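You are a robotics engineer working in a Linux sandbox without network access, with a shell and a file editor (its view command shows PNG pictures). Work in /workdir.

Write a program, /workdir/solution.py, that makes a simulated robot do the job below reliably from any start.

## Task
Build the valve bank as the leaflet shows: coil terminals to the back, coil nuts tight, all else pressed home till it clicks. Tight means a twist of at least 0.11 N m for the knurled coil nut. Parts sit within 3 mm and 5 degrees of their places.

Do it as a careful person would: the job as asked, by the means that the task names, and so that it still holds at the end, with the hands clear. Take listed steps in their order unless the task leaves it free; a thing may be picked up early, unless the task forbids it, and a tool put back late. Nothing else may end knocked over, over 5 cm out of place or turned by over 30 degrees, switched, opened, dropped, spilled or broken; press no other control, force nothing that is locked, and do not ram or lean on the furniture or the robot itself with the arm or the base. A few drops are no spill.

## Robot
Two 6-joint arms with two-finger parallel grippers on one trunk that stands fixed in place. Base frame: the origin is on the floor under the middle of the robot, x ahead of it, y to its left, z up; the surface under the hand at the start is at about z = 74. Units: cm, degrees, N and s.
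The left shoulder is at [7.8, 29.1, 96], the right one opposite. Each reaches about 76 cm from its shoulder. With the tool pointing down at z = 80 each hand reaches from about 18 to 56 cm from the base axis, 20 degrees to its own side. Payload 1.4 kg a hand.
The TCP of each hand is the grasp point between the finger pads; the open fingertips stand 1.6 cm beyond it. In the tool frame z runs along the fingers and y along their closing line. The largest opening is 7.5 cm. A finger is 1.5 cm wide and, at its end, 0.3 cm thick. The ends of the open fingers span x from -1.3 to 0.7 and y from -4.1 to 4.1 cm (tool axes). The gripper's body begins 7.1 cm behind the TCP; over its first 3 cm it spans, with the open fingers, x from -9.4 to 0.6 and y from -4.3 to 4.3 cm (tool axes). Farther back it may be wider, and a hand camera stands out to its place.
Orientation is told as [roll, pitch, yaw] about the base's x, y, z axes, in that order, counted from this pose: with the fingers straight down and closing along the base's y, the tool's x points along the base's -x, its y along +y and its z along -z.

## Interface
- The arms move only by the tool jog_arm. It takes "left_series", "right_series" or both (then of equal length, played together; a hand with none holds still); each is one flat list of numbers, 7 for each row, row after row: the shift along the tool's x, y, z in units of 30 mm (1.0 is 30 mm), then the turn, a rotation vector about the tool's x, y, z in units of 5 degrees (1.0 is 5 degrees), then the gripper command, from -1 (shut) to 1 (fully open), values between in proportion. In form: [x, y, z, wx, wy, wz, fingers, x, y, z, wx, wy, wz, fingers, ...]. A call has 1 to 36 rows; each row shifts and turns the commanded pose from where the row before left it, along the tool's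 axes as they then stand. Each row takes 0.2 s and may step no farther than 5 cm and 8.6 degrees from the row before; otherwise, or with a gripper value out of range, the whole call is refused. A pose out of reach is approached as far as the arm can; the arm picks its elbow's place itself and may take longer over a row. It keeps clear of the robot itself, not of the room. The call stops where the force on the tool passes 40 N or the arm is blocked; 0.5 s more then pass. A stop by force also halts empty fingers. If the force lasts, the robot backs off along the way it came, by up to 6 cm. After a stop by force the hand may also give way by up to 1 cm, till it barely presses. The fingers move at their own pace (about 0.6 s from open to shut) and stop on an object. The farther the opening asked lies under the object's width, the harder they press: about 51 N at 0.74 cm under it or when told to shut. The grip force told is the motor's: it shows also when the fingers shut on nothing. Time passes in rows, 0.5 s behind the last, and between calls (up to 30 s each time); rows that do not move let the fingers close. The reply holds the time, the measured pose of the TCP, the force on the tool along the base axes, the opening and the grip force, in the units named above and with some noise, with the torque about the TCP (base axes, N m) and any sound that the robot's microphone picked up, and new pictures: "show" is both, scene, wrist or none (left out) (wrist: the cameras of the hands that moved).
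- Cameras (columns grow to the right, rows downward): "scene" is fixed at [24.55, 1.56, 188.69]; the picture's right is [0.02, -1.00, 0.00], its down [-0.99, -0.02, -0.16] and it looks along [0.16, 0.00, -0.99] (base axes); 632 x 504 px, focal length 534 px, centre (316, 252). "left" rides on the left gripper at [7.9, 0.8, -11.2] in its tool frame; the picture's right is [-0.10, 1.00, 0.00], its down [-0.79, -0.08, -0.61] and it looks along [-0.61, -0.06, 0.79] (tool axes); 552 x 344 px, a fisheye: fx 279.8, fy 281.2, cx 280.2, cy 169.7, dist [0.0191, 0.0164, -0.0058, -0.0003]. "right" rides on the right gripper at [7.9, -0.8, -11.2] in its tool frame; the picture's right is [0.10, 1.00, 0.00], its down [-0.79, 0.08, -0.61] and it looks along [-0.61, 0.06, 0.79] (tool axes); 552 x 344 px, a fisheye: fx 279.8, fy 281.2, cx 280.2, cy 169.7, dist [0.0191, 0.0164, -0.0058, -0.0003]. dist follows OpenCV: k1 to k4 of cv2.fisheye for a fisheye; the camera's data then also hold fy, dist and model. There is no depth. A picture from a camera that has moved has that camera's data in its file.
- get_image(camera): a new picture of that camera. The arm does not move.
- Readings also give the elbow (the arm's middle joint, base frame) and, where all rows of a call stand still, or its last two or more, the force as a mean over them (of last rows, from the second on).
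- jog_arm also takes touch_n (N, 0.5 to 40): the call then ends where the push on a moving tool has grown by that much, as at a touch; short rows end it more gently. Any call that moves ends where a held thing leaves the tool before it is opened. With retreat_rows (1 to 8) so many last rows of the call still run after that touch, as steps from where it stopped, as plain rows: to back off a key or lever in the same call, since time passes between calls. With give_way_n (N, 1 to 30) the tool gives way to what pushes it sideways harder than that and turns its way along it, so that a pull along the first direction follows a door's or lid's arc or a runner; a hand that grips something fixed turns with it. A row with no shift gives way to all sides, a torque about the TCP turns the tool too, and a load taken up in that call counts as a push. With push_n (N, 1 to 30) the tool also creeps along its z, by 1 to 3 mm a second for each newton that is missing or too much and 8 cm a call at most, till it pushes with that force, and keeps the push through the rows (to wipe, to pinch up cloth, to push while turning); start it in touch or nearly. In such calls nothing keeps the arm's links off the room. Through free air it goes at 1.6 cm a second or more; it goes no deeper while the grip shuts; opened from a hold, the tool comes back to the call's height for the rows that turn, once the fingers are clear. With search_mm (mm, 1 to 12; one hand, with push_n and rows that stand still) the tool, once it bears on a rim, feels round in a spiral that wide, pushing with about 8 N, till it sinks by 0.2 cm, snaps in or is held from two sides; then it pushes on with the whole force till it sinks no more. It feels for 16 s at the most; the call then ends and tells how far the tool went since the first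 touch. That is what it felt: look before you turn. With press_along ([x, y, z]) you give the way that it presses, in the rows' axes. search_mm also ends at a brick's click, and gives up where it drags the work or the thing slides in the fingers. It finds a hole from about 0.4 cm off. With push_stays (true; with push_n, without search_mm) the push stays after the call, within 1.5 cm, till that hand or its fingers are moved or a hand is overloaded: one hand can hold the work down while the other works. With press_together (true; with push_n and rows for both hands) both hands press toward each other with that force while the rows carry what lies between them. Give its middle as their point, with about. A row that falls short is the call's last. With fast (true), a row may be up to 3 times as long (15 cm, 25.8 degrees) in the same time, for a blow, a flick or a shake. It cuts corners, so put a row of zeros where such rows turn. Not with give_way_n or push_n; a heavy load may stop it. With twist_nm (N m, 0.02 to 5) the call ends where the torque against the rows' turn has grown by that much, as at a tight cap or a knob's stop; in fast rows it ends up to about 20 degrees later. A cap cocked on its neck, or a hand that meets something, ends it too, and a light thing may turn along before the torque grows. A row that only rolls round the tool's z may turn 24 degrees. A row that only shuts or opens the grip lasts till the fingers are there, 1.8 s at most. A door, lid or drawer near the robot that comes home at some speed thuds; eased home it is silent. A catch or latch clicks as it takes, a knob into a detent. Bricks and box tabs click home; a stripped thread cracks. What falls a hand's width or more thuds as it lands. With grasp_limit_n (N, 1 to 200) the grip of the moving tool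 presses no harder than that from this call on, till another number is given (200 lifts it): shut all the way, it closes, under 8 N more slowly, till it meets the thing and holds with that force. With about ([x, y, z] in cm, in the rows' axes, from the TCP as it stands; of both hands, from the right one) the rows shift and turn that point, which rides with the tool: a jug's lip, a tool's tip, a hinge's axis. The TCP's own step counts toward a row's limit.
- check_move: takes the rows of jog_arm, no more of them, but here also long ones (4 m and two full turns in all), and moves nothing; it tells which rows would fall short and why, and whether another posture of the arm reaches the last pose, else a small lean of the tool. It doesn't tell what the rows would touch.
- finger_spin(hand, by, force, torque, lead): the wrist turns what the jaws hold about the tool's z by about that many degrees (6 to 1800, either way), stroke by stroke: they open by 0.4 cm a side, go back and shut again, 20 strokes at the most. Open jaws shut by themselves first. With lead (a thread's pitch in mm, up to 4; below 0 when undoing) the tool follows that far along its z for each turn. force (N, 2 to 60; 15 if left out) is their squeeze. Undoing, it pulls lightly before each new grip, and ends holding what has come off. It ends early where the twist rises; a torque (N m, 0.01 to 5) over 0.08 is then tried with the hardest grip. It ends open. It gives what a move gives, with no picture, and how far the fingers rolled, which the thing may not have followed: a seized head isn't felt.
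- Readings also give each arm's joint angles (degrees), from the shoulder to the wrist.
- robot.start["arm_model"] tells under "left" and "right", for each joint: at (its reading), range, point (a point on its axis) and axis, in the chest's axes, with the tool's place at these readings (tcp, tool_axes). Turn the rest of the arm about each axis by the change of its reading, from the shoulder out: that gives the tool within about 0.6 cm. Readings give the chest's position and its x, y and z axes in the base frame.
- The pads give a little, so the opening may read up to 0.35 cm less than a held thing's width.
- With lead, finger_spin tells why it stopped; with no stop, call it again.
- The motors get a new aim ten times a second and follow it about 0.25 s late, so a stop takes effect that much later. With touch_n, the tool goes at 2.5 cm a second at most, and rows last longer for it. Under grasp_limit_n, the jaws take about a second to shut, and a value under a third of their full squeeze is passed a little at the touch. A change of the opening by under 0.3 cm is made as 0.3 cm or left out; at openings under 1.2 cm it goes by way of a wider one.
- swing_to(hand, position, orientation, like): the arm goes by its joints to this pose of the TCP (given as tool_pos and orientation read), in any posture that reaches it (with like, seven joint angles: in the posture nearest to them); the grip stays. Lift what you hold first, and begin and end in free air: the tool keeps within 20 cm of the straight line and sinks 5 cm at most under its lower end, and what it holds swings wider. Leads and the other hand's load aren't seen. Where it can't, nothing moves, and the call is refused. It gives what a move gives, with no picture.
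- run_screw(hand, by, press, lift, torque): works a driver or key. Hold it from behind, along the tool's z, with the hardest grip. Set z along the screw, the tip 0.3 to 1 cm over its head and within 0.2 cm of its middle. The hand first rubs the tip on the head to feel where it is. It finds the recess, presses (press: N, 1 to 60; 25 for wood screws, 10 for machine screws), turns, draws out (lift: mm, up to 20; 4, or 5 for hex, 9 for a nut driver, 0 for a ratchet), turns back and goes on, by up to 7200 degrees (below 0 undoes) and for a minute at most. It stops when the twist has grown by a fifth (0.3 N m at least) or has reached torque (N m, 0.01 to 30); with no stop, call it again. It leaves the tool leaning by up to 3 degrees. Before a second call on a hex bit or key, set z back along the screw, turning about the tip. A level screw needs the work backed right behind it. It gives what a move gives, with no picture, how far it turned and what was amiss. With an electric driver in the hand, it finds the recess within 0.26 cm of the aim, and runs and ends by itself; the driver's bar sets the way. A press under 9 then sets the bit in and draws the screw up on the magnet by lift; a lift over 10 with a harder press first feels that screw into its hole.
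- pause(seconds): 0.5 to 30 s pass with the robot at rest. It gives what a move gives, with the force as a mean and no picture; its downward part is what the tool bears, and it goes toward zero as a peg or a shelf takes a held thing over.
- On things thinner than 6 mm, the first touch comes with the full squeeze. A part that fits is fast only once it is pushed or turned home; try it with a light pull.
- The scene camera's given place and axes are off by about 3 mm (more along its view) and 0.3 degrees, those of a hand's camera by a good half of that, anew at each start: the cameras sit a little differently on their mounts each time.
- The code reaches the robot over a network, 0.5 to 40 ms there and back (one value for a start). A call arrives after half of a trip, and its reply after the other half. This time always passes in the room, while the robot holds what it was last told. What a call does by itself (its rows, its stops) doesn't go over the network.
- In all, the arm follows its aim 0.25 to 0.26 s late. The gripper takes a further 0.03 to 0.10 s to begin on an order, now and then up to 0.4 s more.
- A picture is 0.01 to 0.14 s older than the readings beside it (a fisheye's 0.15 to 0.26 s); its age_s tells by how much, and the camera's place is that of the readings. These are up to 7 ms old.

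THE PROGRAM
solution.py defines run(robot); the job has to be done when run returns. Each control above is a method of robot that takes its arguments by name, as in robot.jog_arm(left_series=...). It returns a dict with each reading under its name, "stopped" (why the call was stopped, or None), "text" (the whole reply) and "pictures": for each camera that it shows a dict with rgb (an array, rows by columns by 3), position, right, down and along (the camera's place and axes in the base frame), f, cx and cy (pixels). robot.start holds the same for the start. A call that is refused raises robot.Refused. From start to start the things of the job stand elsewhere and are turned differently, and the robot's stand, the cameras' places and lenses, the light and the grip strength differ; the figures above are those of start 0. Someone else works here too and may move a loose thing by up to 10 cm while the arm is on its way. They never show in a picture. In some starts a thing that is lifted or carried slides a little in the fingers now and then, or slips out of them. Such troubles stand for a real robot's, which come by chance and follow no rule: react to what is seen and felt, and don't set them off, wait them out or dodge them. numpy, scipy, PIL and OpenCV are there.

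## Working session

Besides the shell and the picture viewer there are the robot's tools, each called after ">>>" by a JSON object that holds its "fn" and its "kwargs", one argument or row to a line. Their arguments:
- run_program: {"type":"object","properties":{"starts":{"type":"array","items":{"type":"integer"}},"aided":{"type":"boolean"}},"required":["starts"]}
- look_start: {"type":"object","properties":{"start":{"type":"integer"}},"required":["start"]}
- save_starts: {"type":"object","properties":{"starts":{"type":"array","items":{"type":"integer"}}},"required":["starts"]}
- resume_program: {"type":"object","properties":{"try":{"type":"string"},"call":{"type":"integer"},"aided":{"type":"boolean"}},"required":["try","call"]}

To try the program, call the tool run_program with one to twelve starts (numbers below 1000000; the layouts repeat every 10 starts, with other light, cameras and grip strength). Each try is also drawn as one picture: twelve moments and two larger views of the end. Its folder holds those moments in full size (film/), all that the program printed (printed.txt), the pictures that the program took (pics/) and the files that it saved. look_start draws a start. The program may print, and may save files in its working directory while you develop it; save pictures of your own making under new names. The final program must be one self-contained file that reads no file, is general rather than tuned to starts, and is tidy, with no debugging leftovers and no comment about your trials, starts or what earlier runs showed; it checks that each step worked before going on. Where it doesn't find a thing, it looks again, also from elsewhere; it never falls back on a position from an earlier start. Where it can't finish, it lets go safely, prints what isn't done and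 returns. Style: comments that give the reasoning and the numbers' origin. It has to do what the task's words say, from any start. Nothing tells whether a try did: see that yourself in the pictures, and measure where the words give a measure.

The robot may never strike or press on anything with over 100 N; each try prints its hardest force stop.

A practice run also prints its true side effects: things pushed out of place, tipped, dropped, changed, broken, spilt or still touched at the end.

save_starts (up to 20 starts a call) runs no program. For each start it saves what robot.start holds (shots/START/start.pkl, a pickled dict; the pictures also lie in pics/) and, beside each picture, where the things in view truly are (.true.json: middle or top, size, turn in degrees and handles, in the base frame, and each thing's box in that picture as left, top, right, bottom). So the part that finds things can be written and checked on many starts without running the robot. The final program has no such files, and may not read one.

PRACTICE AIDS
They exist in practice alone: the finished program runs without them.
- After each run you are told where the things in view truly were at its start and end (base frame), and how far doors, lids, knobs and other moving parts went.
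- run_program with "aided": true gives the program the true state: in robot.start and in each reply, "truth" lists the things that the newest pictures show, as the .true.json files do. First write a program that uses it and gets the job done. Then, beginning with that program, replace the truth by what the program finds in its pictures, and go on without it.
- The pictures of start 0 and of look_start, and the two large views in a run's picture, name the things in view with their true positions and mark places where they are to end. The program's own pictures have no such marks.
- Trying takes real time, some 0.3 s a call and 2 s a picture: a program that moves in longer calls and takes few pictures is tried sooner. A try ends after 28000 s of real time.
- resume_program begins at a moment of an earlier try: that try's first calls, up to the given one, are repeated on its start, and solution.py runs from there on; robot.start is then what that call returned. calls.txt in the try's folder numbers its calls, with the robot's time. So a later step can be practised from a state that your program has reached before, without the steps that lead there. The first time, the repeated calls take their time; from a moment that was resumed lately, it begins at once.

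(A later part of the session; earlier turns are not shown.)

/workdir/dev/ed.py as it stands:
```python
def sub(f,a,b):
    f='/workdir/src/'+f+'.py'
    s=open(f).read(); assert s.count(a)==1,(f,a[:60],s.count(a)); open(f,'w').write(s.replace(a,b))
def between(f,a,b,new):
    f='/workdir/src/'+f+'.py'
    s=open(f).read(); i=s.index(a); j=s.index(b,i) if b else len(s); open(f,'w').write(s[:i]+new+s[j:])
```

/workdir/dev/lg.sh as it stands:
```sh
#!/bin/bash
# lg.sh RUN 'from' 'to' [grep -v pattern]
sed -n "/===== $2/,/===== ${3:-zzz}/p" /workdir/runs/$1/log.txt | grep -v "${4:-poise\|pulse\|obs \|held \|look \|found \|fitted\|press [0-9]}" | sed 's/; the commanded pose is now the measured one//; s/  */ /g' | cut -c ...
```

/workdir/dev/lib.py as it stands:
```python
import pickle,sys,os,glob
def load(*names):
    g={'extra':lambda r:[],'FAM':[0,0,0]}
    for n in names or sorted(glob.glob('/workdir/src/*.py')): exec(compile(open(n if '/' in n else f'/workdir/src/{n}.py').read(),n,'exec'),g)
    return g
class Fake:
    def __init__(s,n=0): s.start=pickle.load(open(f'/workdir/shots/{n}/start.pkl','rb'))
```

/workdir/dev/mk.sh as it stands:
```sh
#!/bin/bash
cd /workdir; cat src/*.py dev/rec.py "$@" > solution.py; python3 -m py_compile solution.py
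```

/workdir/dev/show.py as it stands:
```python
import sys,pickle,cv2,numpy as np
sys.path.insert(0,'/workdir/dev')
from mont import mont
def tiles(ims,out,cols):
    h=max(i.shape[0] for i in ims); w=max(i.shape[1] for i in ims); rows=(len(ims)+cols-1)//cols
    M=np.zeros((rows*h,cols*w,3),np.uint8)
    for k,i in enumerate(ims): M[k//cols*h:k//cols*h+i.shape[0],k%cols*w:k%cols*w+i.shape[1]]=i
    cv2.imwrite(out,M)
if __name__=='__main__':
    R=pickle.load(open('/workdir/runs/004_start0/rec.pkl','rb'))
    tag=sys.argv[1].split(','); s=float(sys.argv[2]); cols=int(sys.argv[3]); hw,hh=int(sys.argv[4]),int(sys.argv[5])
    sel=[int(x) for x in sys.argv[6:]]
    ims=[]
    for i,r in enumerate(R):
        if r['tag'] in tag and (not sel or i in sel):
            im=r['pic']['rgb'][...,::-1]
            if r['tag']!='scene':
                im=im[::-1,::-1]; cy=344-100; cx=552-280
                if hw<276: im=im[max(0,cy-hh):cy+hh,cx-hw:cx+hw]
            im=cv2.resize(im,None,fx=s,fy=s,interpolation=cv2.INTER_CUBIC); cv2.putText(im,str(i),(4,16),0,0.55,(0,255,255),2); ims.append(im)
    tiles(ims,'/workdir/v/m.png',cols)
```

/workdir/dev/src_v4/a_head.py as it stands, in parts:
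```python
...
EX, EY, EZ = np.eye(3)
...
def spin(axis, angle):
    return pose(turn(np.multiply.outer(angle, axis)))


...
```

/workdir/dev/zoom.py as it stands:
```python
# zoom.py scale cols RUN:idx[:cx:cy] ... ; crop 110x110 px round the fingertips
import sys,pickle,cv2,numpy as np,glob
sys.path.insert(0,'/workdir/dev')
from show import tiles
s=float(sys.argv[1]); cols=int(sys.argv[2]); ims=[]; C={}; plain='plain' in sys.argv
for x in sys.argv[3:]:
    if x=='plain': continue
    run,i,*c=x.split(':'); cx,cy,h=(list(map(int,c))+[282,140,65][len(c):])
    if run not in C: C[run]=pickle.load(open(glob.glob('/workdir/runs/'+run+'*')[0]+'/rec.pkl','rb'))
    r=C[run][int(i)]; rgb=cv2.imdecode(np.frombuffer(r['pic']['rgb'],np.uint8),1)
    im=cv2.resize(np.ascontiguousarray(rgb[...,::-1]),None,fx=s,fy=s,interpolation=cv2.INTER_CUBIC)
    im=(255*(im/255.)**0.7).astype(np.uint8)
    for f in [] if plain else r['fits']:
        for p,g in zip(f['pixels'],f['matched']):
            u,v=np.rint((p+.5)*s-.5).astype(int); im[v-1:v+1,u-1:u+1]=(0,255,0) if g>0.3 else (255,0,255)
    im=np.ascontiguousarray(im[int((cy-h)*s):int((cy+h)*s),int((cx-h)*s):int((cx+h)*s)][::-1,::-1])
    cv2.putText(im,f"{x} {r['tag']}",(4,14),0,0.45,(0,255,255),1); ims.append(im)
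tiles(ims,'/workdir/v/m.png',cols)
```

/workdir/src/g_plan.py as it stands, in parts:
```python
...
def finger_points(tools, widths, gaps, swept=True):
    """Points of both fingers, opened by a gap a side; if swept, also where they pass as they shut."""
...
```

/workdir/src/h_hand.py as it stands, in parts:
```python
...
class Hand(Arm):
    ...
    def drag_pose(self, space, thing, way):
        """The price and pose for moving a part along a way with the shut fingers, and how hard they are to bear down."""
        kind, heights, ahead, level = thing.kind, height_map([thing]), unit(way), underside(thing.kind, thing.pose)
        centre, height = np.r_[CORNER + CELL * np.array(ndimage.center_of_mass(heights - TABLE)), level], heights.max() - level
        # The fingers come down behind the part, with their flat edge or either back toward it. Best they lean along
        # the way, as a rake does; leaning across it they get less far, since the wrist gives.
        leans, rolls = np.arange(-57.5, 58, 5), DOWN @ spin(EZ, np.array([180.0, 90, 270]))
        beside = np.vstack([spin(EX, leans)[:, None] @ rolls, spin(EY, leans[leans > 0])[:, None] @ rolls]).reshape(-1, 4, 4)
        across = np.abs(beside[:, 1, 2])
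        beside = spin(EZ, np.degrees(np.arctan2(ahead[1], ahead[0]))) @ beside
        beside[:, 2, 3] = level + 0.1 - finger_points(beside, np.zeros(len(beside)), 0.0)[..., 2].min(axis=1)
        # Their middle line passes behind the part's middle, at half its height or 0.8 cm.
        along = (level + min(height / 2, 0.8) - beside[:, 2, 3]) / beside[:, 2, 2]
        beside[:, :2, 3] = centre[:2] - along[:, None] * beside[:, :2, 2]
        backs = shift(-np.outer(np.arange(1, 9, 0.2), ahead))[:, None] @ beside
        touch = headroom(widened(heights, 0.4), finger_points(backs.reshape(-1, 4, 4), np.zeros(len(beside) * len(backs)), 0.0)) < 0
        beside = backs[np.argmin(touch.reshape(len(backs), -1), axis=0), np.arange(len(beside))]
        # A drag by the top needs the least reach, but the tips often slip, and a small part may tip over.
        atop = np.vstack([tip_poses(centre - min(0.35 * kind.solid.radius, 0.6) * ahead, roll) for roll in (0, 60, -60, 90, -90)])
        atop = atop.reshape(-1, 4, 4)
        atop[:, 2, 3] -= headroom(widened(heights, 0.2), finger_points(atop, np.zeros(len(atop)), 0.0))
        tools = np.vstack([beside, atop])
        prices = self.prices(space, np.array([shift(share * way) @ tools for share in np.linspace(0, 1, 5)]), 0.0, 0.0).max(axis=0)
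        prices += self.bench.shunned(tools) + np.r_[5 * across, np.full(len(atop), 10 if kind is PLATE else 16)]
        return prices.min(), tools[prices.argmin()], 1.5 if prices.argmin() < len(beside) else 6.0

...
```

View /workdir/runs/027_start8/film.png

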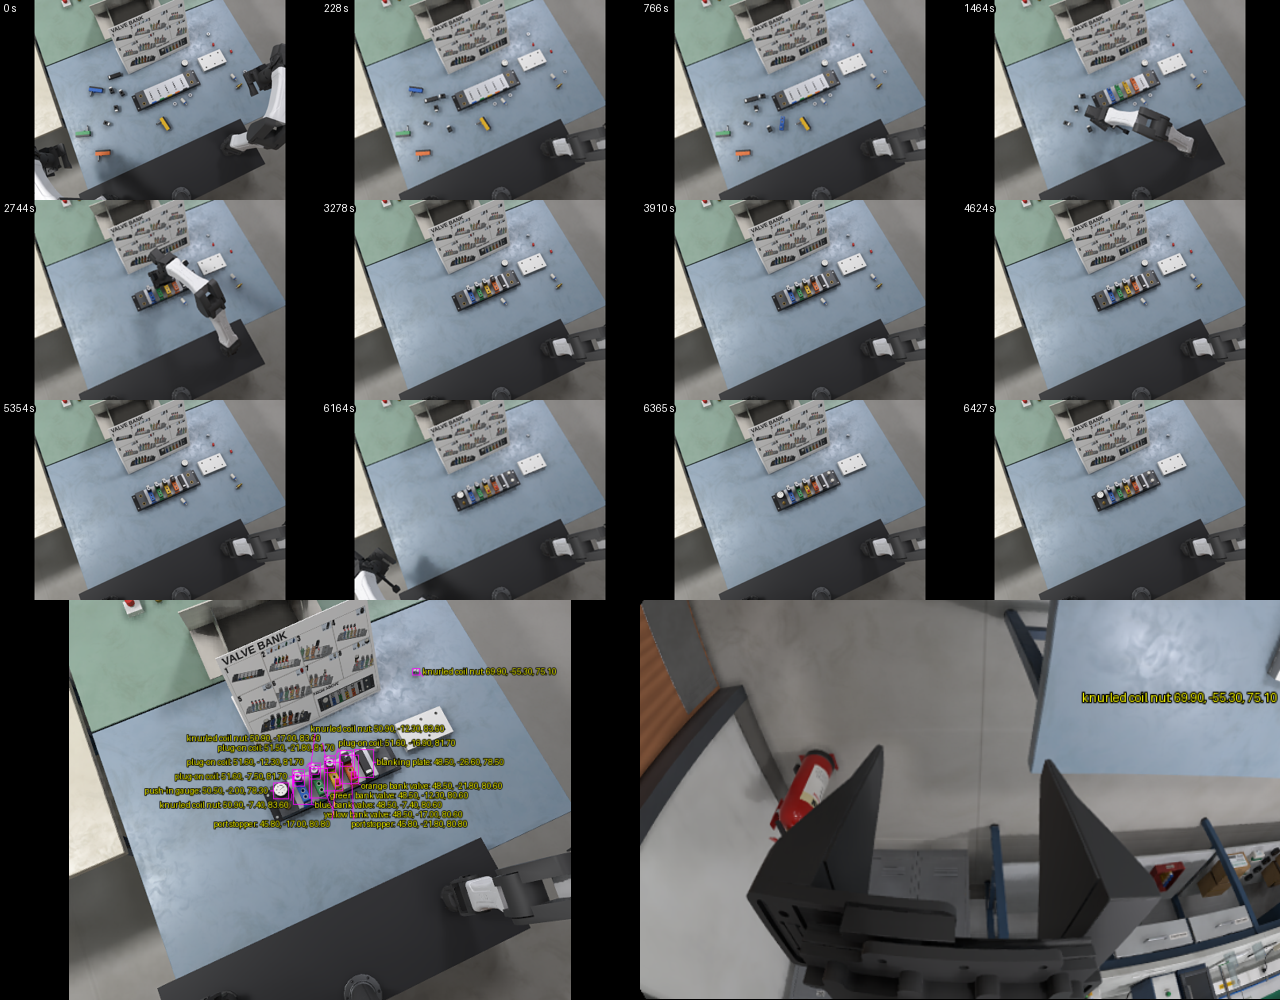

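```bash
cd /workdir && W=170 dev/lg.sh 027_start8 'blue valve' 'green valve' 'poise\|pulse\|held \|found \|lower\|hunt nut\|press \|fitted\|later' | sed -n '/look 35 survey/,/look 42 /p' | head -60; python3 dev/zoom.py 2 4 027_start8:33:276:150:120 027_start8:34:276:150:120 027_start8:36:276:150:120 027_start8:37:276:150:120 027_start8:39:276:150:120 027_start8:40:276:150:120 plain
```

```text
 look 35 survey
== early nut [ 70.42 -55.91 74.61]
 look 36 confirm nut 593.6
 rest 0 5.86 0.94 0.69 39
 find nut [-0.31 0. -0. ] 0
 obs 1 1.2 reach 11 share 0.68 47 [-0.2 -0.02 -0.08 0.03 0.09 -0.02]
== hard nut [ 70.3 -55.93 74.61] 23.33 inf [-8.66 5. 0. ]
== drag nut [ 70.3 -55.93 74.61] [-8.66 5. 0. ] lean 50.0 [ 0.5 0.56 0.66 0.87 -0.32 -0.38 -0. 0.77 -0.64]
 look 37 drag 632.2
 obs 1 1.2 reach 22 share 0.61 114 [ 0.31 -0.1 -0.02 0.08 -0. 0.11]
 drag [-8.66 5. 0. ] 6.0 [-0.12 0.19 -0.37 0.22 0.26 0.24] [-6.9, 1.9, 3.0]
 dragged [-9.24 4.58 -1.18 -0.09 1.31 -0.78] [5.5, -3.0, 0.7] 
 look 38 survey
== early nut [ 70.5 -56.03 74.61]
 look 39 confirm nut 676.5
 obs 1 1.2 reach 11 share 0.26 48 [-0.24 0.15 -0.11 0.06 0.13 0.01]
 look 40 confirm nut 681.5
 obs 1 1.2 reach 11 share 0.18 45 [-0.13 0.15 -0.06 0.03 0.08 0.03]
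SNAG blue valve Snag('the part is not where it was') ['place', 'bring_forward', 'make_way', 'confirm']
 look 41 survey
 pick blue valve L [63.56 20.39 75.1 ] lean 40.0 yaw -31.99 w 0.78 $ 1.0 23.01 False False
 look 42 pick blue valve 721.9
```

```bash
cd /workdir && cat src/f_room.py; sed -n '/^class Finder/,$p' src/c_see.py
```

```text
# ---------------------------------------------------------------- the bench
CELL, CORNER, CELLS = 0.2, np.array([-10.0, -110.0]), (550, 1000)      # the height map's grid


def cells(points):
    index = np.clip((points[..., :2] - CORNER) / CELL + 0.5, 0, np.array(CELLS) - 1).astype(int)
    return index[..., 0], index[..., 1]


def height_map(things):
    """The top of the bench and of these things, cell by cell."""
    out = np.full(CELLS, TABLE, np.float32)
    for thing in things:
        rim = cells(carry(thing.pose, thing.kind.solid.points))
        i, j = np.mgrid[rim[0].min():rim[0].max() + 1, rim[1].min():rim[1].max() + 1].reshape(2, -1)
        eyes = np.column_stack([CORNER[0] + i * CELL, CORNER[1] + j * CELL, np.full(len(i), 150.0)])
        drop = thing.kind.solid.cast(carry(inverse(thing.pose), eyes), np.tile(-thing.pose[2, :3], (len(i), 1)))[0]
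        out[i, j] = np.maximum(out[i, j], 150 - drop)
    return out


def widened(heights, margin):
    size = 2 * int(round(margin / CELL)) + 1
    return cv2.dilate(heights, cv2.getStructuringElement(cv2.MORPH_ELLIPSE, (size, size)))


class Thing:
    """Something on the bench, with its best known pose."""

    def __init__(self, kind, place):
        self.kind, self.pose = kind, place

    @property
    def middle(self):
        return carry(self.pose, self.kind.solid.middle)


def shapes(things):
    return [(thing.kind.solid, thing.pose) for thing in things]


class Bench:
    """What lies where. The manifold, as the scene camera first shows it, fixes the frame for both arms."""

    def __init__(self, picture):
        # The bench is 80 by 120 cm, with the manifold near its middle and square to it.
        finder = Finder(picture, [], lambda p: (np.abs(p[..., 0] - 54) < 36) & (np.abs(p[..., 1] + 8) < 50))
        _, match, place = finder.search(MANIFOLD, (50, -8), 20, yaws=np.arange(-15, 16, 3))
        for _ in range(2):
            fit = Fit(picture, [(MANIFOLD.solid, place)], [], place[:3, 3], spread(1, 1, 0.01, 0.01, 0.01, 3), reach=8)
            place = fit.motion @ place
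        if match < 1 or fit.share < 0.5:
            raise Snag("the manifold is not in sight")
        self.manifold = Thing(MANIFOLD, place)
        self.fixed, self.built, self.loose = [self.manifold], [], []
        self.finder, self.floor = finder, height_map(self.fixed)
        self.mirages = []           # parts that a close look did not bear out
        self.failed = []            # tool poses at which a grip or a drag went wrong

    def covers(self, points):
        return (np.abs(points[..., 0] - 54) < 36) & (np.abs(points[..., 1] - self.manifold.pose[1, 3]) < 59)

    def things(self, *but):
        return [thing for thing in self.fixed + self.built + self.loose if thing not in but]

    def at_hand(self, kind):
        return [thing for thing in self.loose if thing.kind is kind]

    def is_new(self, thing, chances=1):
        """Whether no such part is known here, nor has been looked for in vain so often."""
        known, missed = [sum(t.kind is thing.kind and norm(t.middle - thing.middle) < 1.7 for t in things)
                         for things in (self.things(), self.mirages)]
        return not known and missed < chances

    def shunned(self, tools):
        """A price for tool poses like those that went wrong before."""
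        return sum(4.0 * (norm(tools[:, :3, 3] - tool[:3, 3]) < 3) * (norm(turn_of(inverse(tool) @ tools)) < 25) for tool in self.failed)

    def free_spots(self, thing, count):
        """Well spread spots near the robot, and well inside the bench, where a part can be set down with the most room."""
        free = ndimage.distance_transform_edt(height_map(self.things(thing)) < TABLE + 0.1) * CELL - thing.kind.solid.radius
        across = np.arange(-45, 46.0) + self.manifold.pose[1, 3]
        spots = np.stack(np.meshgrid(np.arange(28, 45.0), across, [TABLE]), axis=-1).reshape(-1, 3)
        room, out = free[cells(spots)], []
        merit = np.where(room > 0.8, np.minimum(room, 5) - np.abs(spots - [36, 0, 0]) @ [0.05, 0.03, 0], -np.inf)
        while len(out) < count and merit.max() > -np.inf:
            out.append(spots[merit.argmax()])
            merit[norm(spots - out[-1]) < 7] = -np.inf
        return np.array(out)

    def search(self, finder, kind, spot, reach, rests=None):
        """As Finder.search, on the bench and on whatever else near the spot could bear a part."""
        found = []
        for level in np.unique(self.floor[cells(lattice(spot, 1.5, 1.5))].round(1)) if kind is not RACK else [TABLE]:
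            score, match, place = finder.search(kind, spot, reach, rests, level=level)
            borne = kind is RACK or abs(self.floor[cells(carry(place, kind.solid.middle))] - level) < 0.2
            found.append((score * (1 if borne else 0.6), match, place))
        return max(found, key=lambda f: f[0])

    def find(self, finder, kind, count, centre, reach, least):
        """Adds up to so many things of a kind that a picture shows within reach of a spot, with the least match."""
        spots = finder.seeds(kind.paint, kind.solid.radius, centre, reach)[:5 * count + 2]
        found = [self.search(finder, kind, spot, 1 + kind.solid.radius / 3) for spot in spots]
        for _, match, place in sorted(found, key=lambda f: -f[0]):
            thing = Thing(kind, place)
            # The bank's shaded channels and glints mimic parts with a match of up to 1.5.
            if count and match > (least if kind is RACK or self.floor[cells(thing.middle)] == TABLE else 1.7) and self.is_new(thing):
                log('   found',kind.name,thing.middle,round(match,2),kind.rest_of(place)) #DEBUG
                slack = spread(0.3, 0.3, 0.01, 0.01, 0.01, 4)
                thing.pose = Fit(finder.picture, shapes([thing]), finder.known, thing.middle, slack, 4, 1.5).motion @ place
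                (self.fixed if kind is RACK else self.loose).append(thing)
                count -= 1

    def survey(self, picture, wanted):
        """Finds the leaflet, the rack and the wanted kinds anew: clear and big ones first, so that they explain their pixels."""
        centre, before = self.manifold.pose[:3, 3] + [4, 0, 0], self.loose
        self.finder = finder = Finder(picture, shapes([self.manifold] + self.built), self.covers)
        leaflet = finder.search(LEAFLET, centre + [24, 0, 0], 16, yaws=np.arange(-12, 13, 3))[2]
        self.fixed, self.loose = [self.manifold, Thing(LEAFLET, leaflet), Thing(PLATFORM, np.eye(4))], []
        finder.known = shapes(self.things())
        self.find(finder, RACK, 1, centre, 60, 0.35)
        self.floor = height_map([t for t in self.fixed + self.built if t.kind in (MANIFOLD, RACK, PLATE, *VALVES)])
        for least, kind in itertools.product((1.25, 0.35), sorted(dict.fromkeys(wanted), key=lambda k: -k.bulk)):
            # Rather than a faint match, take a part that was seen here before and has not been missed since.
            for thing in before if least < 1 else []:
                if thing.kind is kind and len(self.at_hand(kind)) < wanted.count(kind) and self.is_new(thing):
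                    log('   found',kind.name,thing.middle,'kept',kind.rest_of(thing.pose)) #DEBUG
                    self.loose.append(thing)
            finder.known = shapes(self.things())
            if len(self.at_hand(kind)) < wanted.count(kind):
                self.find(finder, kind, wanted.count(kind) - len(self.at_hand(kind)), centre, 60, least)
        finder.known = shapes(self.things())

    def suspects(self, kind):
        """Spots where the last survey shows something like a part: a list for the open bench, and one for the rest."""
        paint = "steel" if kind is NUT_KIND else kind.paint             # a nut on its edge shows no hole
        spots = self.finder.seeds(paint, kind.solid.radius, self.manifold.pose[:3, 3] + [4, 0, 0], 60)
        taken = widened(height_map(self.things()), 0.8) > TABLE
        return [[spot for spot in spots if taken[cells(spot)] == near][:6] for near in (False, True)]
class Finder:
    """Finds things that rest on the bench by the colours that a picture shows against the known ones."""

    def __init__(self, picture, known, bench):
        self.picture, self.known, self.bench, self.eye = picture, known, bench, picture.pose[:3, 3]
        # The bare bench serves as the grey card for this picture's exposure and colour cast.
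        spots = picture.on_level(lattice([picture.centre[0], picture.centre[1], 0], 310, 10)[..., :2], TABLE).reshape(-1, 3)
        spots = spots[self.in_view(spots) & bench(spots)]
        spots = spots[np.isinf(trace(known, self.eye, unit(spots - self.eye))[0])]
        seen = sample(picture.smooth(1.0), picture.project(spots)) if len(spots) > 20 else [PAINTS["bench"][:3]]
        self.gain = np.float32(PAINTS["bench"][:3] / np.median(seen, axis=0))

    def in_view(self, points):
        pixels = self.picture.project(points)
        return ((pixels > 1) & (pixels < np.array(self.picture.rgb.shape[1::-1]) - 2)).all(axis=-1)

    def evidence(self, points, top):
        """Log odds, for each paint, that a point shows it rather than what is known to lie there."""
        seen = sample(self.picture.smooth(0.5), self.picture.project(points))
        light, hue = tone(np.log(seen * self.gain + 25))
        hue *= np.clip((235 - seen.min(axis=-1, keepdims=True)) / 20, 0, 1)          # burnt-out pixels have no hue
        likely = []
        for (*_, gloss), mean_light, mean_hue in zip(PAINTS.values(), *tone(COLOUR)):
            # Shade and sheen wash a colour out, but hardly shift it sideways.
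            way, grain = unit(mean_hue + 1e-4), 0.01 + 2.5 / np.exp(mean_light)
            along, across = np.hypot(grain, 0.26 * norm(mean_hue)), np.hypot(grain, 0.08 * norm(mean_hue))
            off = hue - mean_hue * np.clip(1 - 1.4 * (light - mean_light), 0.5, 1.05)[..., None]
            far = ((light - mean_light) / gloss) ** 2 + (off @ way / along) ** 2 + (off @ (way[::-1] * [1, -1]) / across) ** 2
            likely.append((1 + far / 6) ** -4.5 / (gloss * along * across) + 2.0)
        likely, rays = np.array(likely, np.float32), unit(points - self.eye)
        far, paint, _ = [a.reshape(light.shape) for a in trace(self.known, self.eye, rays.reshape(-1, 3))]
        # What is known may be a little off its place, or in shade.
        near = ndimage.maximum_filter(paint == np.arange(len(PAINTS))[:, None, None], (1, 3, 3))
        likely[0] = behind = np.maximum((likely * near).max(axis=0), 0.1 * likely.max(axis=0) * np.isfinite(far))
        odds = np.clip(np.log(likely / (0.9 * behind + 0.1 * likely[1:].mean(axis=0))), -3, 4)
        # A nut hardly differs from the bench but for its hole, which is darker than all of the ring round it.
        pitch = norm(points[0, 1] - points[0, 0])
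        ring = np.abs(norm(lattice(0, 0.7 + pitch, pitch)) - 0.68) < pitch / 2
        dip = np.clip(ndimage.minimum_filter(light, footprint=ring) - light - 0.05, 0, 0.5)
        odds[PAINT["hole"]] += 30 * dip * ~near[[PAINT["hole"], PAINT["black"], PAINT["grey"]]].any(axis=0)
        hidden = np.isfinite(far) & (self.eye[2] + np.minimum(far, 999) * rays[..., 2] > top) | near[PAINT["paper"]]
        foot = self.eye + rays * ((TABLE - self.eye[2]) / rays[..., 2:])
        return odds * (self.in_view(points) & ~hidden & self.bench(foot))

    def search(self, kind, around, reach, rests=None, yaws=None, level=TABLE):
        """The best pose within reach of a spot, with its score (log odds times cm²) and that score per cm²."""
        solid, best = kind.solid, (-np.inf, 0.0, None)
        pitch = min(solid.radius ** 0.7 / 7.5, 0.5)
        for k in range(len(kind.rests)) if rests is None else rests:
            rest = kind.rests[k]
            height = carry(rest, solid.points)[:, 2].max()
            centre = np.array([around[0], around[1], level + height / 2])
            tries = np.arange(0, 360, 7.5 if solid.radius > 2.5 else 15) if yaws is None else yaws
            poses = shift(around[0], around[1], level) @ spin(EZ, np.array(tries[:1] if kind.round and abs(rest[2, 2]) > 0.99 else tries, float)) @ rest
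            tips = carry(poses, solid.points[::7]) - self.eye
            half = min(np.abs(self.eye + tips * (centre[2] - self.eye[2]) / tips[..., 2:] - centre).max() + 3 * pitch, 3 * solid.radius)
            rays = unit(lattice(centre, half, pitch) - self.eye)
            size, back = len(rays), inverse(poses)
            far, paints, _ = solid.cast(np.repeat(carry(back, self.eye[None])[:, 0], size ** 2, axis=0),
                                        (rays.reshape(-1, 3) @ poses[:, :3, :3]).reshape(-1, 3))
            inside, paints = np.isfinite(far).reshape(-1, size, size), paints.reshape(-1, size, size)
            paints = np.where(inside, paints, np.where(ndimage.maximum_filter(inside, (1, 5, 5)), 0, -1))
            used = np.unique(paints[paints >= 0])
            odds = self.evidence(lattice(centre, half + reach, pitch), level + 0.8 * height)[used]
            shape, count = (fft.next_fast_len(odds.shape[1]),) * 2, odds.shape[1] - size + 1
            masks = (paints[:, None] == used[:, None, None]).astype(np.float32)
            # Small features (a hole, a label, a tube) tell the most, so they count more than their area.
            masks *= np.where(used > 0, np.clip(inside.sum() / masks.sum(axis=(0, 2, 3)) / 3, 1, 2.5), 1)[:, None, None]
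            scores = fft.irfft2((fft.rfft2(odds.astype(np.float32), shape) * fft.rfft2(masks, shape).conj()).sum(axis=1), shape)
            # An uncommon way of lying has to match clearly better than a common one.
            scores = scores[:, :count, :count] * pitch ** 2 * (1 if k < kind.usual else 0.7)
            yaw, i, j = np.unravel_index(scores.argmax(), scores.shape)
            if scores.max() > best[0]:
                offset = (np.array([i, j]) - (count - 1) / 2) * pitch
                best = scores.max(), scores.max() / max(inside[yaw].sum() * pitch ** 2, 1), shift(*offset, 0) @ poses[yaw]
        return best

    def identify(self, thing, reach, level):
        """The pose of a part near where it was (or None), and the share of its outline that shows there.

        Colours tell where it is, but the outline which way up it lies.
        """
        kind = thing.kind
        found = [self.search(kind, thing.middle, reach, [k], level=level) for k in range(len(kind.rests))]
        best, top = (-1.0, None, 0.0), max(score for score, _, _ in found)
        for score, match, place in sorted(found, key=lambda f: -f[0]):
            if match > 0.2 and score > 0.5 * top:
                if kind is NUT_KIND and kind.rest_of(place) == 1 and place[:3, 2] @ thing.pose[:3, 2] < 0:
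                    place = place @ OVER                # on its edge it looks the same either way round
                slack = spread(0.3, 0.3, 0.4, 1, 1, 8)
                fit = Fit(self.picture, [(kind.solid, place)], self.known, carry(place, kind.solid.middle), slack, 7, 2.5)
                as_before = kind.rest_of(place) == kind.rest_of(thing.pose)
                merit = fit.share * fit.count / (fit.count + 20) + 0.4 * score / top + 0.07 * as_before
                log('      rest',kind.rest_of(place),score,match,fit.share,fit.count) #DEBUG
                best = (merit, place, fit.share) if merit > best[0] else best
        return best[1:]

    def seeds(self, paint, radius, centre, reach):
        """The spots of about a radius that are richest in a paint, best first."""
        points = lattice([centre[0], centre[1], TABLE + 1.2], reach, 0.3)
        odds = np.maximum(self.evidence(points, TABLE + 9)[PAINT[paint]], 0)
        # Taking off the wider surroundings keeps patches of glare from ranking high.
        rich = np.subtract(*[ndimage.gaussian_filter(odds, radius * k) for k in (1.2, 4)])
        peaks = np.argwhere((rich == ndimage.maximum_filter(rich, 5)) & (rich > 0.05))
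        return [points[i, j] for i, j in sorted(peaks, key=lambda p: -rich[tuple(p)])]
```

View /workdir/v/m.png

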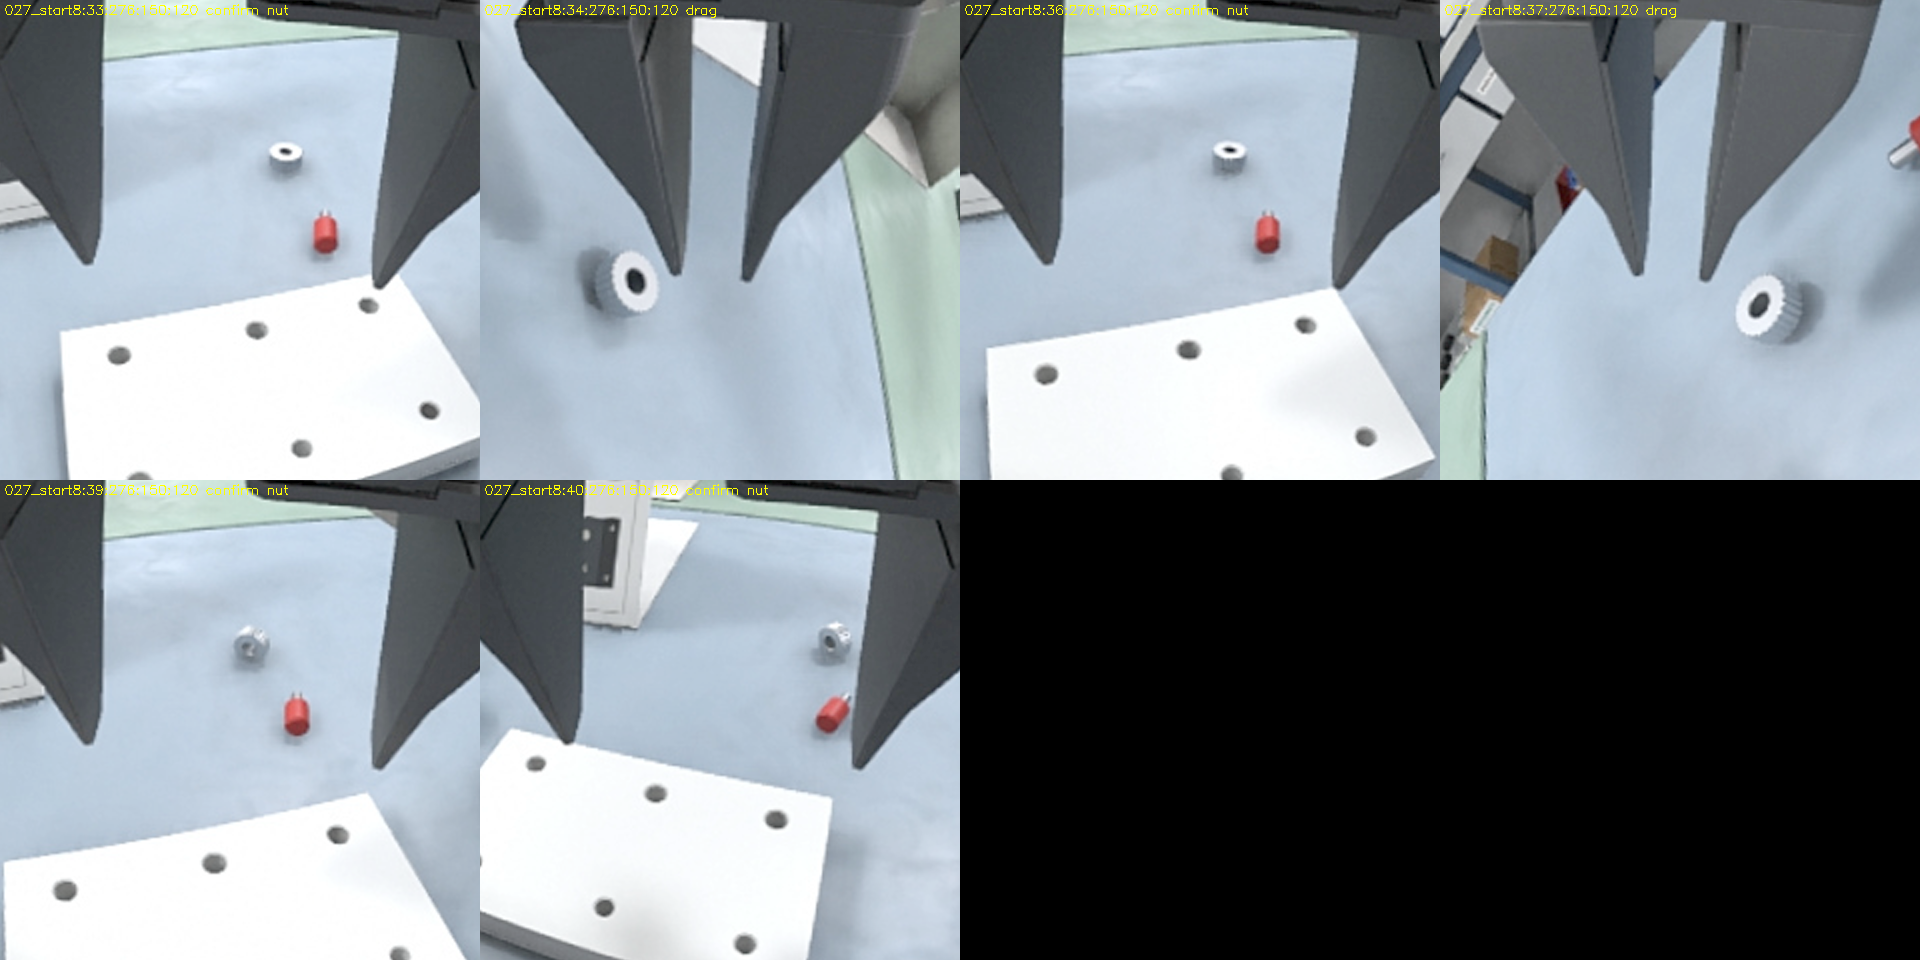

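```bash
cd /workdir && cat dev/p3.py; sed -n 1,40p dev/p1.py; cat dev/e31.py; cat dev/sv.py | head -40
```

```text
from p1 import *
for a in sys.argv[1:]:
    n,x,y=a.split(','); n=int(n)
    arms,B,steps=setup(n); J=Job.__new__(Job); J.hands,J.bench,J.steps,J.cleared=arms,B,steps,[]
    t=min(B.loose,key=lambda t:norm(t.middle[:2]-[float(x),float(y)]))
    t0=time.time()
    def show(others):
        p,h,tool,way,force=J.best_drag(t,others)
        if h is None: return 'none'
        m=h.drag_pose(Space(others,TABLE),t,way)[0]
        return f"{p:.1f} ({m:.1f}) {h.side} lean {np.degrees(np.arccos(-tool[2,2])):.0f} roll {tool[2,1]:.1f} way {way[:2]} F{force} q3 {h.solve(tool)[2]:.0f}"
    pk=pick_options(arms,B.things(t),t,True)
    print('L',n,t.kind.name,t.middle,'pick',round(pick_price(arms,B.things(t),t,True),1),round(pk.price.min(initial=99),1),show(B.things(t)),round(time.time()-t0,1))
    if os.environ.get('B'):
      for o in sorted(B.loose,key=lambda o:norm(o.middle-t.middle))[1:4]:
        if norm(o.middle-t.middle)<15: print('       without',o.kind.name,o.middle,round(pick_price(arms,B.things(t,o),t,True),1),show(B.things(t,o)))
from lib import *
import time
G=load(); G['log']=lambda *a:None; globals().update(G)
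np.set_printoptions(precision=1,suppress=True,linewidth=200)
K={k.name:k for k in VALVES+[PLATE,NIPPLE,GAUGE,COIL_KIND,NUT_KIND,STOPPER,SILENCER,MANIFOLD,RACK,LEAFLET,PLATFORM]}
def desc(t): return f"L{np.degrees(np.arcsin(-t[2,0])):.0f}y{np.degrees(np.arctan2(-t[0,1],t[1,1])):.0f}"
def setup(n):
    R=Fake(n); arms=[Hand(R,s) for s in ('left','right')]
    B=Bench.__new__(Bench); T=[Thing(K[a],m) for a,m in pickle.load(open(f'/workdir/dev/lay{n}.pkl','rb'))]
    B.manifold=T[0]; B.fixed=[t for t in T if t.kind in (MANIFOLD,RACK,LEAFLET)]+[Thing(PLATFORM,np.eye(4))]; B.loose=[t for t in T if t.kind in GRIPS]; B.built=[]; B.failed=[]; B.mirages=[]
    steps=leaflet_steps()
    for s in steps: s.locate(B.manifold.pose)
    for a in arms: a.bench=B
    return arms,B,steps
if __name__=='__main__':
  for n in map(int,sys.argv[1:]):
    t0=time.time(); arms,B,steps=setup(n)
    print('== layout',n); moves=0
    for st in steps:
        kind=st.kind; th=min([t for t in B.loose if t.kind is kind],key=lambda t:norm(t.middle-st.seat[:3,3])); s=f"{kind.name[:6]} ({th.middle[0]:.0f},{th.middle[1]:.0f})"
        P=Plan(B,arms,th,st); P.total=0
        for k in range(5):
            c=P.choose(lambda p:0,False,13)
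            if c is None: s+=f' NO PLAN r={min(norm(th.middle[:2]-a.base[:2]) for a in arms):.1f} fin={P.finish.min():.1f}'; break
            pk,b,home=c; a,g=pk.arm[b],pk.grip[b]; moves+=1
            s+=f" | {'LR'[a]} w{P.grips.widths[g]:.1f} {desc(pk.tool[b])}{'S' if pk.skewed[b] else ''} ${pk.price[b]:.0f}+{P.grips.prices[g]:.0f}"
            if home: s+=f" home ${P.finish[a,g]:.0f}"; break
            e=P.stops.best(a,g,P.onward); th.pose=P.stops.places[P.stops.place[e]]; s+=f" >({th.middle[0]:.0f},{th.middle[1]:.0f}) {desc(P.stops.tool[e])} ${P.stops.price[e]:.0f}"
        B.loose.remove(th); th.pose=st.seat; B.built.append(th); st.thing=th
        if kind is NUT_KIND: s+=' strokes '+' '.join(f"{p:.0f} {desc(t)} {a}" for p,t,a in [h.stroke_pose(st) for h in arms])
        else: s+=' tap '+' '.join(f"{p:.0f} {desc(t)}" for p,t in [h.tap_pose(st) for h in arms])
        if os.environ.get('V') or 'NO' in s or k>=2 or P.total>22 : print(s)
    print('moves',moves,round(time.time()-t0))

def build(self):
    self.attempt("survey", 3, self.survey)
    for hand in self.hands[::-1]: self.use(hand)
    far=sorted(self.bench.loose,key=lambda t:-min(norm((t.middle-h.base)[:2]) for h in self.hands)-10*(t.kind is NUT_KIND))[:6]
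    for k,(kind,mid) in enumerate([(t.kind,t.middle) for t in far]):
      for fam in ([0,0,0],[0,30,30] if k%2 else [30,0,30]):
        def act():
            nonlocal mid
            FAM[:]=fam
            thing=min(self.bench.at_hand(kind),key=lambda t:norm(t.middle-mid))
            self.confirm(thing)
            price,hand,tool,way,force=self.best_drag(thing,self.bench.things(thing))
            if hand is None: return print(kind.name,mid,'no drag')
            a=thing.middle; TAG[0]='drag'
            self.use(hand).drag(thing,tool,way,force); self.bench.loose.remove(thing)
            self.survey()
            if not self.bench.at_hand(kind): self.hunt(kind)
            n=min(self.bench.at_hand(kind),key=lambda t:norm(t.middle-a-way/2)); mid=n.middle
            print(kind.name[:6],a[:2].round(),'top' if force>2 else 'hook' if tool[:3,2]@unit(way)<-0.02 else 'side','way',way[:2].round(1),'lean',round(np.degrees(np.arccos(-tool[2,2]))),'roll',tool[2,1].round(1),'moved',(n.middle-a)[:2].round(1),'rest',kind.rest_of(n.pose))
        self.attempt(kind.name,1,act); dump()
    for s in self.steps: s.done=True
Job.build=build
# offline surveys: sv.py RUN_startN:idx ...
from lib import *
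import re,time
G=load(); OUT=[]; G['log']=lambda *a:OUT.append(a); globals().update(G)
np.set_printoptions(precision=1,suppress=True,linewidth=200)
def pic(r): return Picture({**r['pic'],'rgb':cv2.imdecode(np.frombuffer(r['pic']['rgb'],np.uint8),1)},r.get('pose'))
C={}
def state(run,idx):
    d=glob.glob('/workdir/runs/'+run+'*')[0]
    if d not in C: R=pickle.load(open(d+'/rec.pkl','rb')); C[d]=R,Bench(pic(R[0]))
    R,B=C[d]; steps=leaflet_steps(); B.built=[]; B.loose=[]; B.mirages=[]
    for s in steps: s.locate(B.manifold.pose)
    for l in open(d+'/log.txt'):
        if l.startswith(f'    look {idx} '): break
        m=re.match(r'    pressed (.*) True (True|False)',l)
        if m:
            s=next(s for s in steps if s.name==m[1])
            if not s.thing: s.thing=Thing(s.kind,s.seat); B.built.append(s.thing)
    return R,B,steps
def truth(r):
    T=r['truth']; T=T['things'] if isinstance(T,dict) else T
    return T or []
if __name__=='__main__':
  for a in sys.argv[1:]:
    run,idx=a.split(':'); R,B,steps=state(run,int(idx)); OUT.clear(); t0=time.time()
    B.survey(pic(R[int(idx)]),[s.kind for s in steps if not s.thing])
    print(a,round(time.time()-t0,1),' | '.join(f"{o[1][:6]} {o[2]} {o[3]} r{o[4]}" for o in OUT if 'found' in o[0] and (os.environ.get('A') or o[1]=='nut')))
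```

```bash
cd /workdir && PYTHONPATH=dev python3 - <<'E'
from ed import *
sub('h_hand','''        across = np.abs(beside[:, 1, 2])
        beside = spin(EZ, np.degrees(np.arctan2(ahead[1], ahead[0]))) @ beside
        beside[:, 2, 3] = level + 0.1 - finger_points(beside, np.zeros(len(beside)), 0.0)[..., 2].min(axis=1)
        # Their middle line passes behind the part's middle, at half its height or 0.8 cm.
        along = (level + min(height / 2, 0.8) - beside[:, 2, 3]) / beside[:, 2, 2]
''','''        # The tips go down to the bench or, which needs less reach, only 0.45 cm below the part's far edge.
        beside, tips = np.tile(beside, (2, 1, 1)), np.repeat([0.1, height - 0.45], len(beside))
        dearer = 5 * np.abs(beside[:, 1, 2]) + 3 * (tips > 0.1)
        beside = spin(EZ, np.degrees(np.arctan2(ahead[1], ahead[0]))) @ beside
        beside[:, 2, 3] = level + tips - finger_points(beside, np.zeros(len(beside)), 0.0)[..., 2].min(axis=1)
        # Their middle line passes behind the part's middle, at half its height or 0.8 cm.
        along = (level + np.maximum(min(height / 2, 0.8), tips) - beside[:, 2, 3]) / beside[:, 2, 2]
''')
sub('h_hand','np.r_[5 * across, np.full','np.r_[dearer, np.full')
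E
dev/mk.sh; cd dev; B=1 python3 p3.py 8,70,-56 8,68,7 1,70,0 9,70,0 7,70,0 2>&1 | cut -c1-200
```

```text
L 8 nut [ 70.3 -55.9  74.6] pick inf 99.0 10.6 (4.7) right lean 48 roll 0.7 way [-8.7  5. ] F1.5 q3 42 9.5
       without stopper [ 63.3 -55.7  74.6] inf 10.4 (4.5) right lean 48 roll -0.7 way [-10.   0.] F1.5 q3 44
L 8 plate [68.3  6.7 74.9] pick inf 99.0 20.3 (10.2) left lean 40 roll -0.6 way [-11.3 -11.3] F6.0 q3 56 3.7
       without coil [61.2 11.5 75.3] inf 10.6 (3.9) left lean 48 roll 0.7 way [-13.9   8. ] F1.5 q3 56
       without coil [57.4  6.8 75.3] inf 20.3 (10.2) left lean 40 roll -0.6 way [-11.3 -11.3] F6.0 q3 56
       without blue valve [63.6 20.4 75.1] inf 20.3 (10.2) left lean 40 roll -0.6 way [-11.3 -11.3] F6.0 q3 56
L 1 plate [66.7 -2.6 74.9] pick inf 99.0 19.2 (7.6) right lean 38 roll 0.6 way [-2.6  9.7] F1.5 q3 57 3.3
       without nut [67.2 -9.1 74.6] inf 19.2 (7.6) right lean 38 roll 0.6 way [-2.6  9.7] F1.5 q3 57
L 9 coil [59.7  1.2 75.3] pick 4.1 2.7 6.2 (3.2) left lean 28 roll -0.5 way [-3.  -5.2] F1.5 q3 54 5.8
       without coil [56.9 10.  75.3] 4.1 6.2 (3.2) left lean 28 roll -0.5 way [-3.  -5.2] F1.5 q3 54
       without blue valve [48.2  9.1 77. ] 4.1 6.2 (3.2) left lean 28 roll -0.5 way [-3.  -5.2] F1.5 q3 54
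L 7 yellow valve [72.5 10.4 75.1] pick 7.3 3.8 22.7 (9.0) left lean 48 roll 0.7 way [1.6 5.8] F1.5 q3 42 4.4
       without coil [64.4 12.3 75.3] 6.8 16.7 (10.5) left lean 53 roll -0.8 way [-6.  0.] F1.5 q3 38
       without coil [66.2 18.8 75.3] 7.3 21.7 (9.0) left lean 48 roll 0.7 way [1.6 5.8] F1.5 q3 42
       without orange valve [75.3 24.8 75.1] 7.3 17.9 (9.0) left lean 48 roll 0.7 way [2.6 9.7] F1.5 q3 42
```

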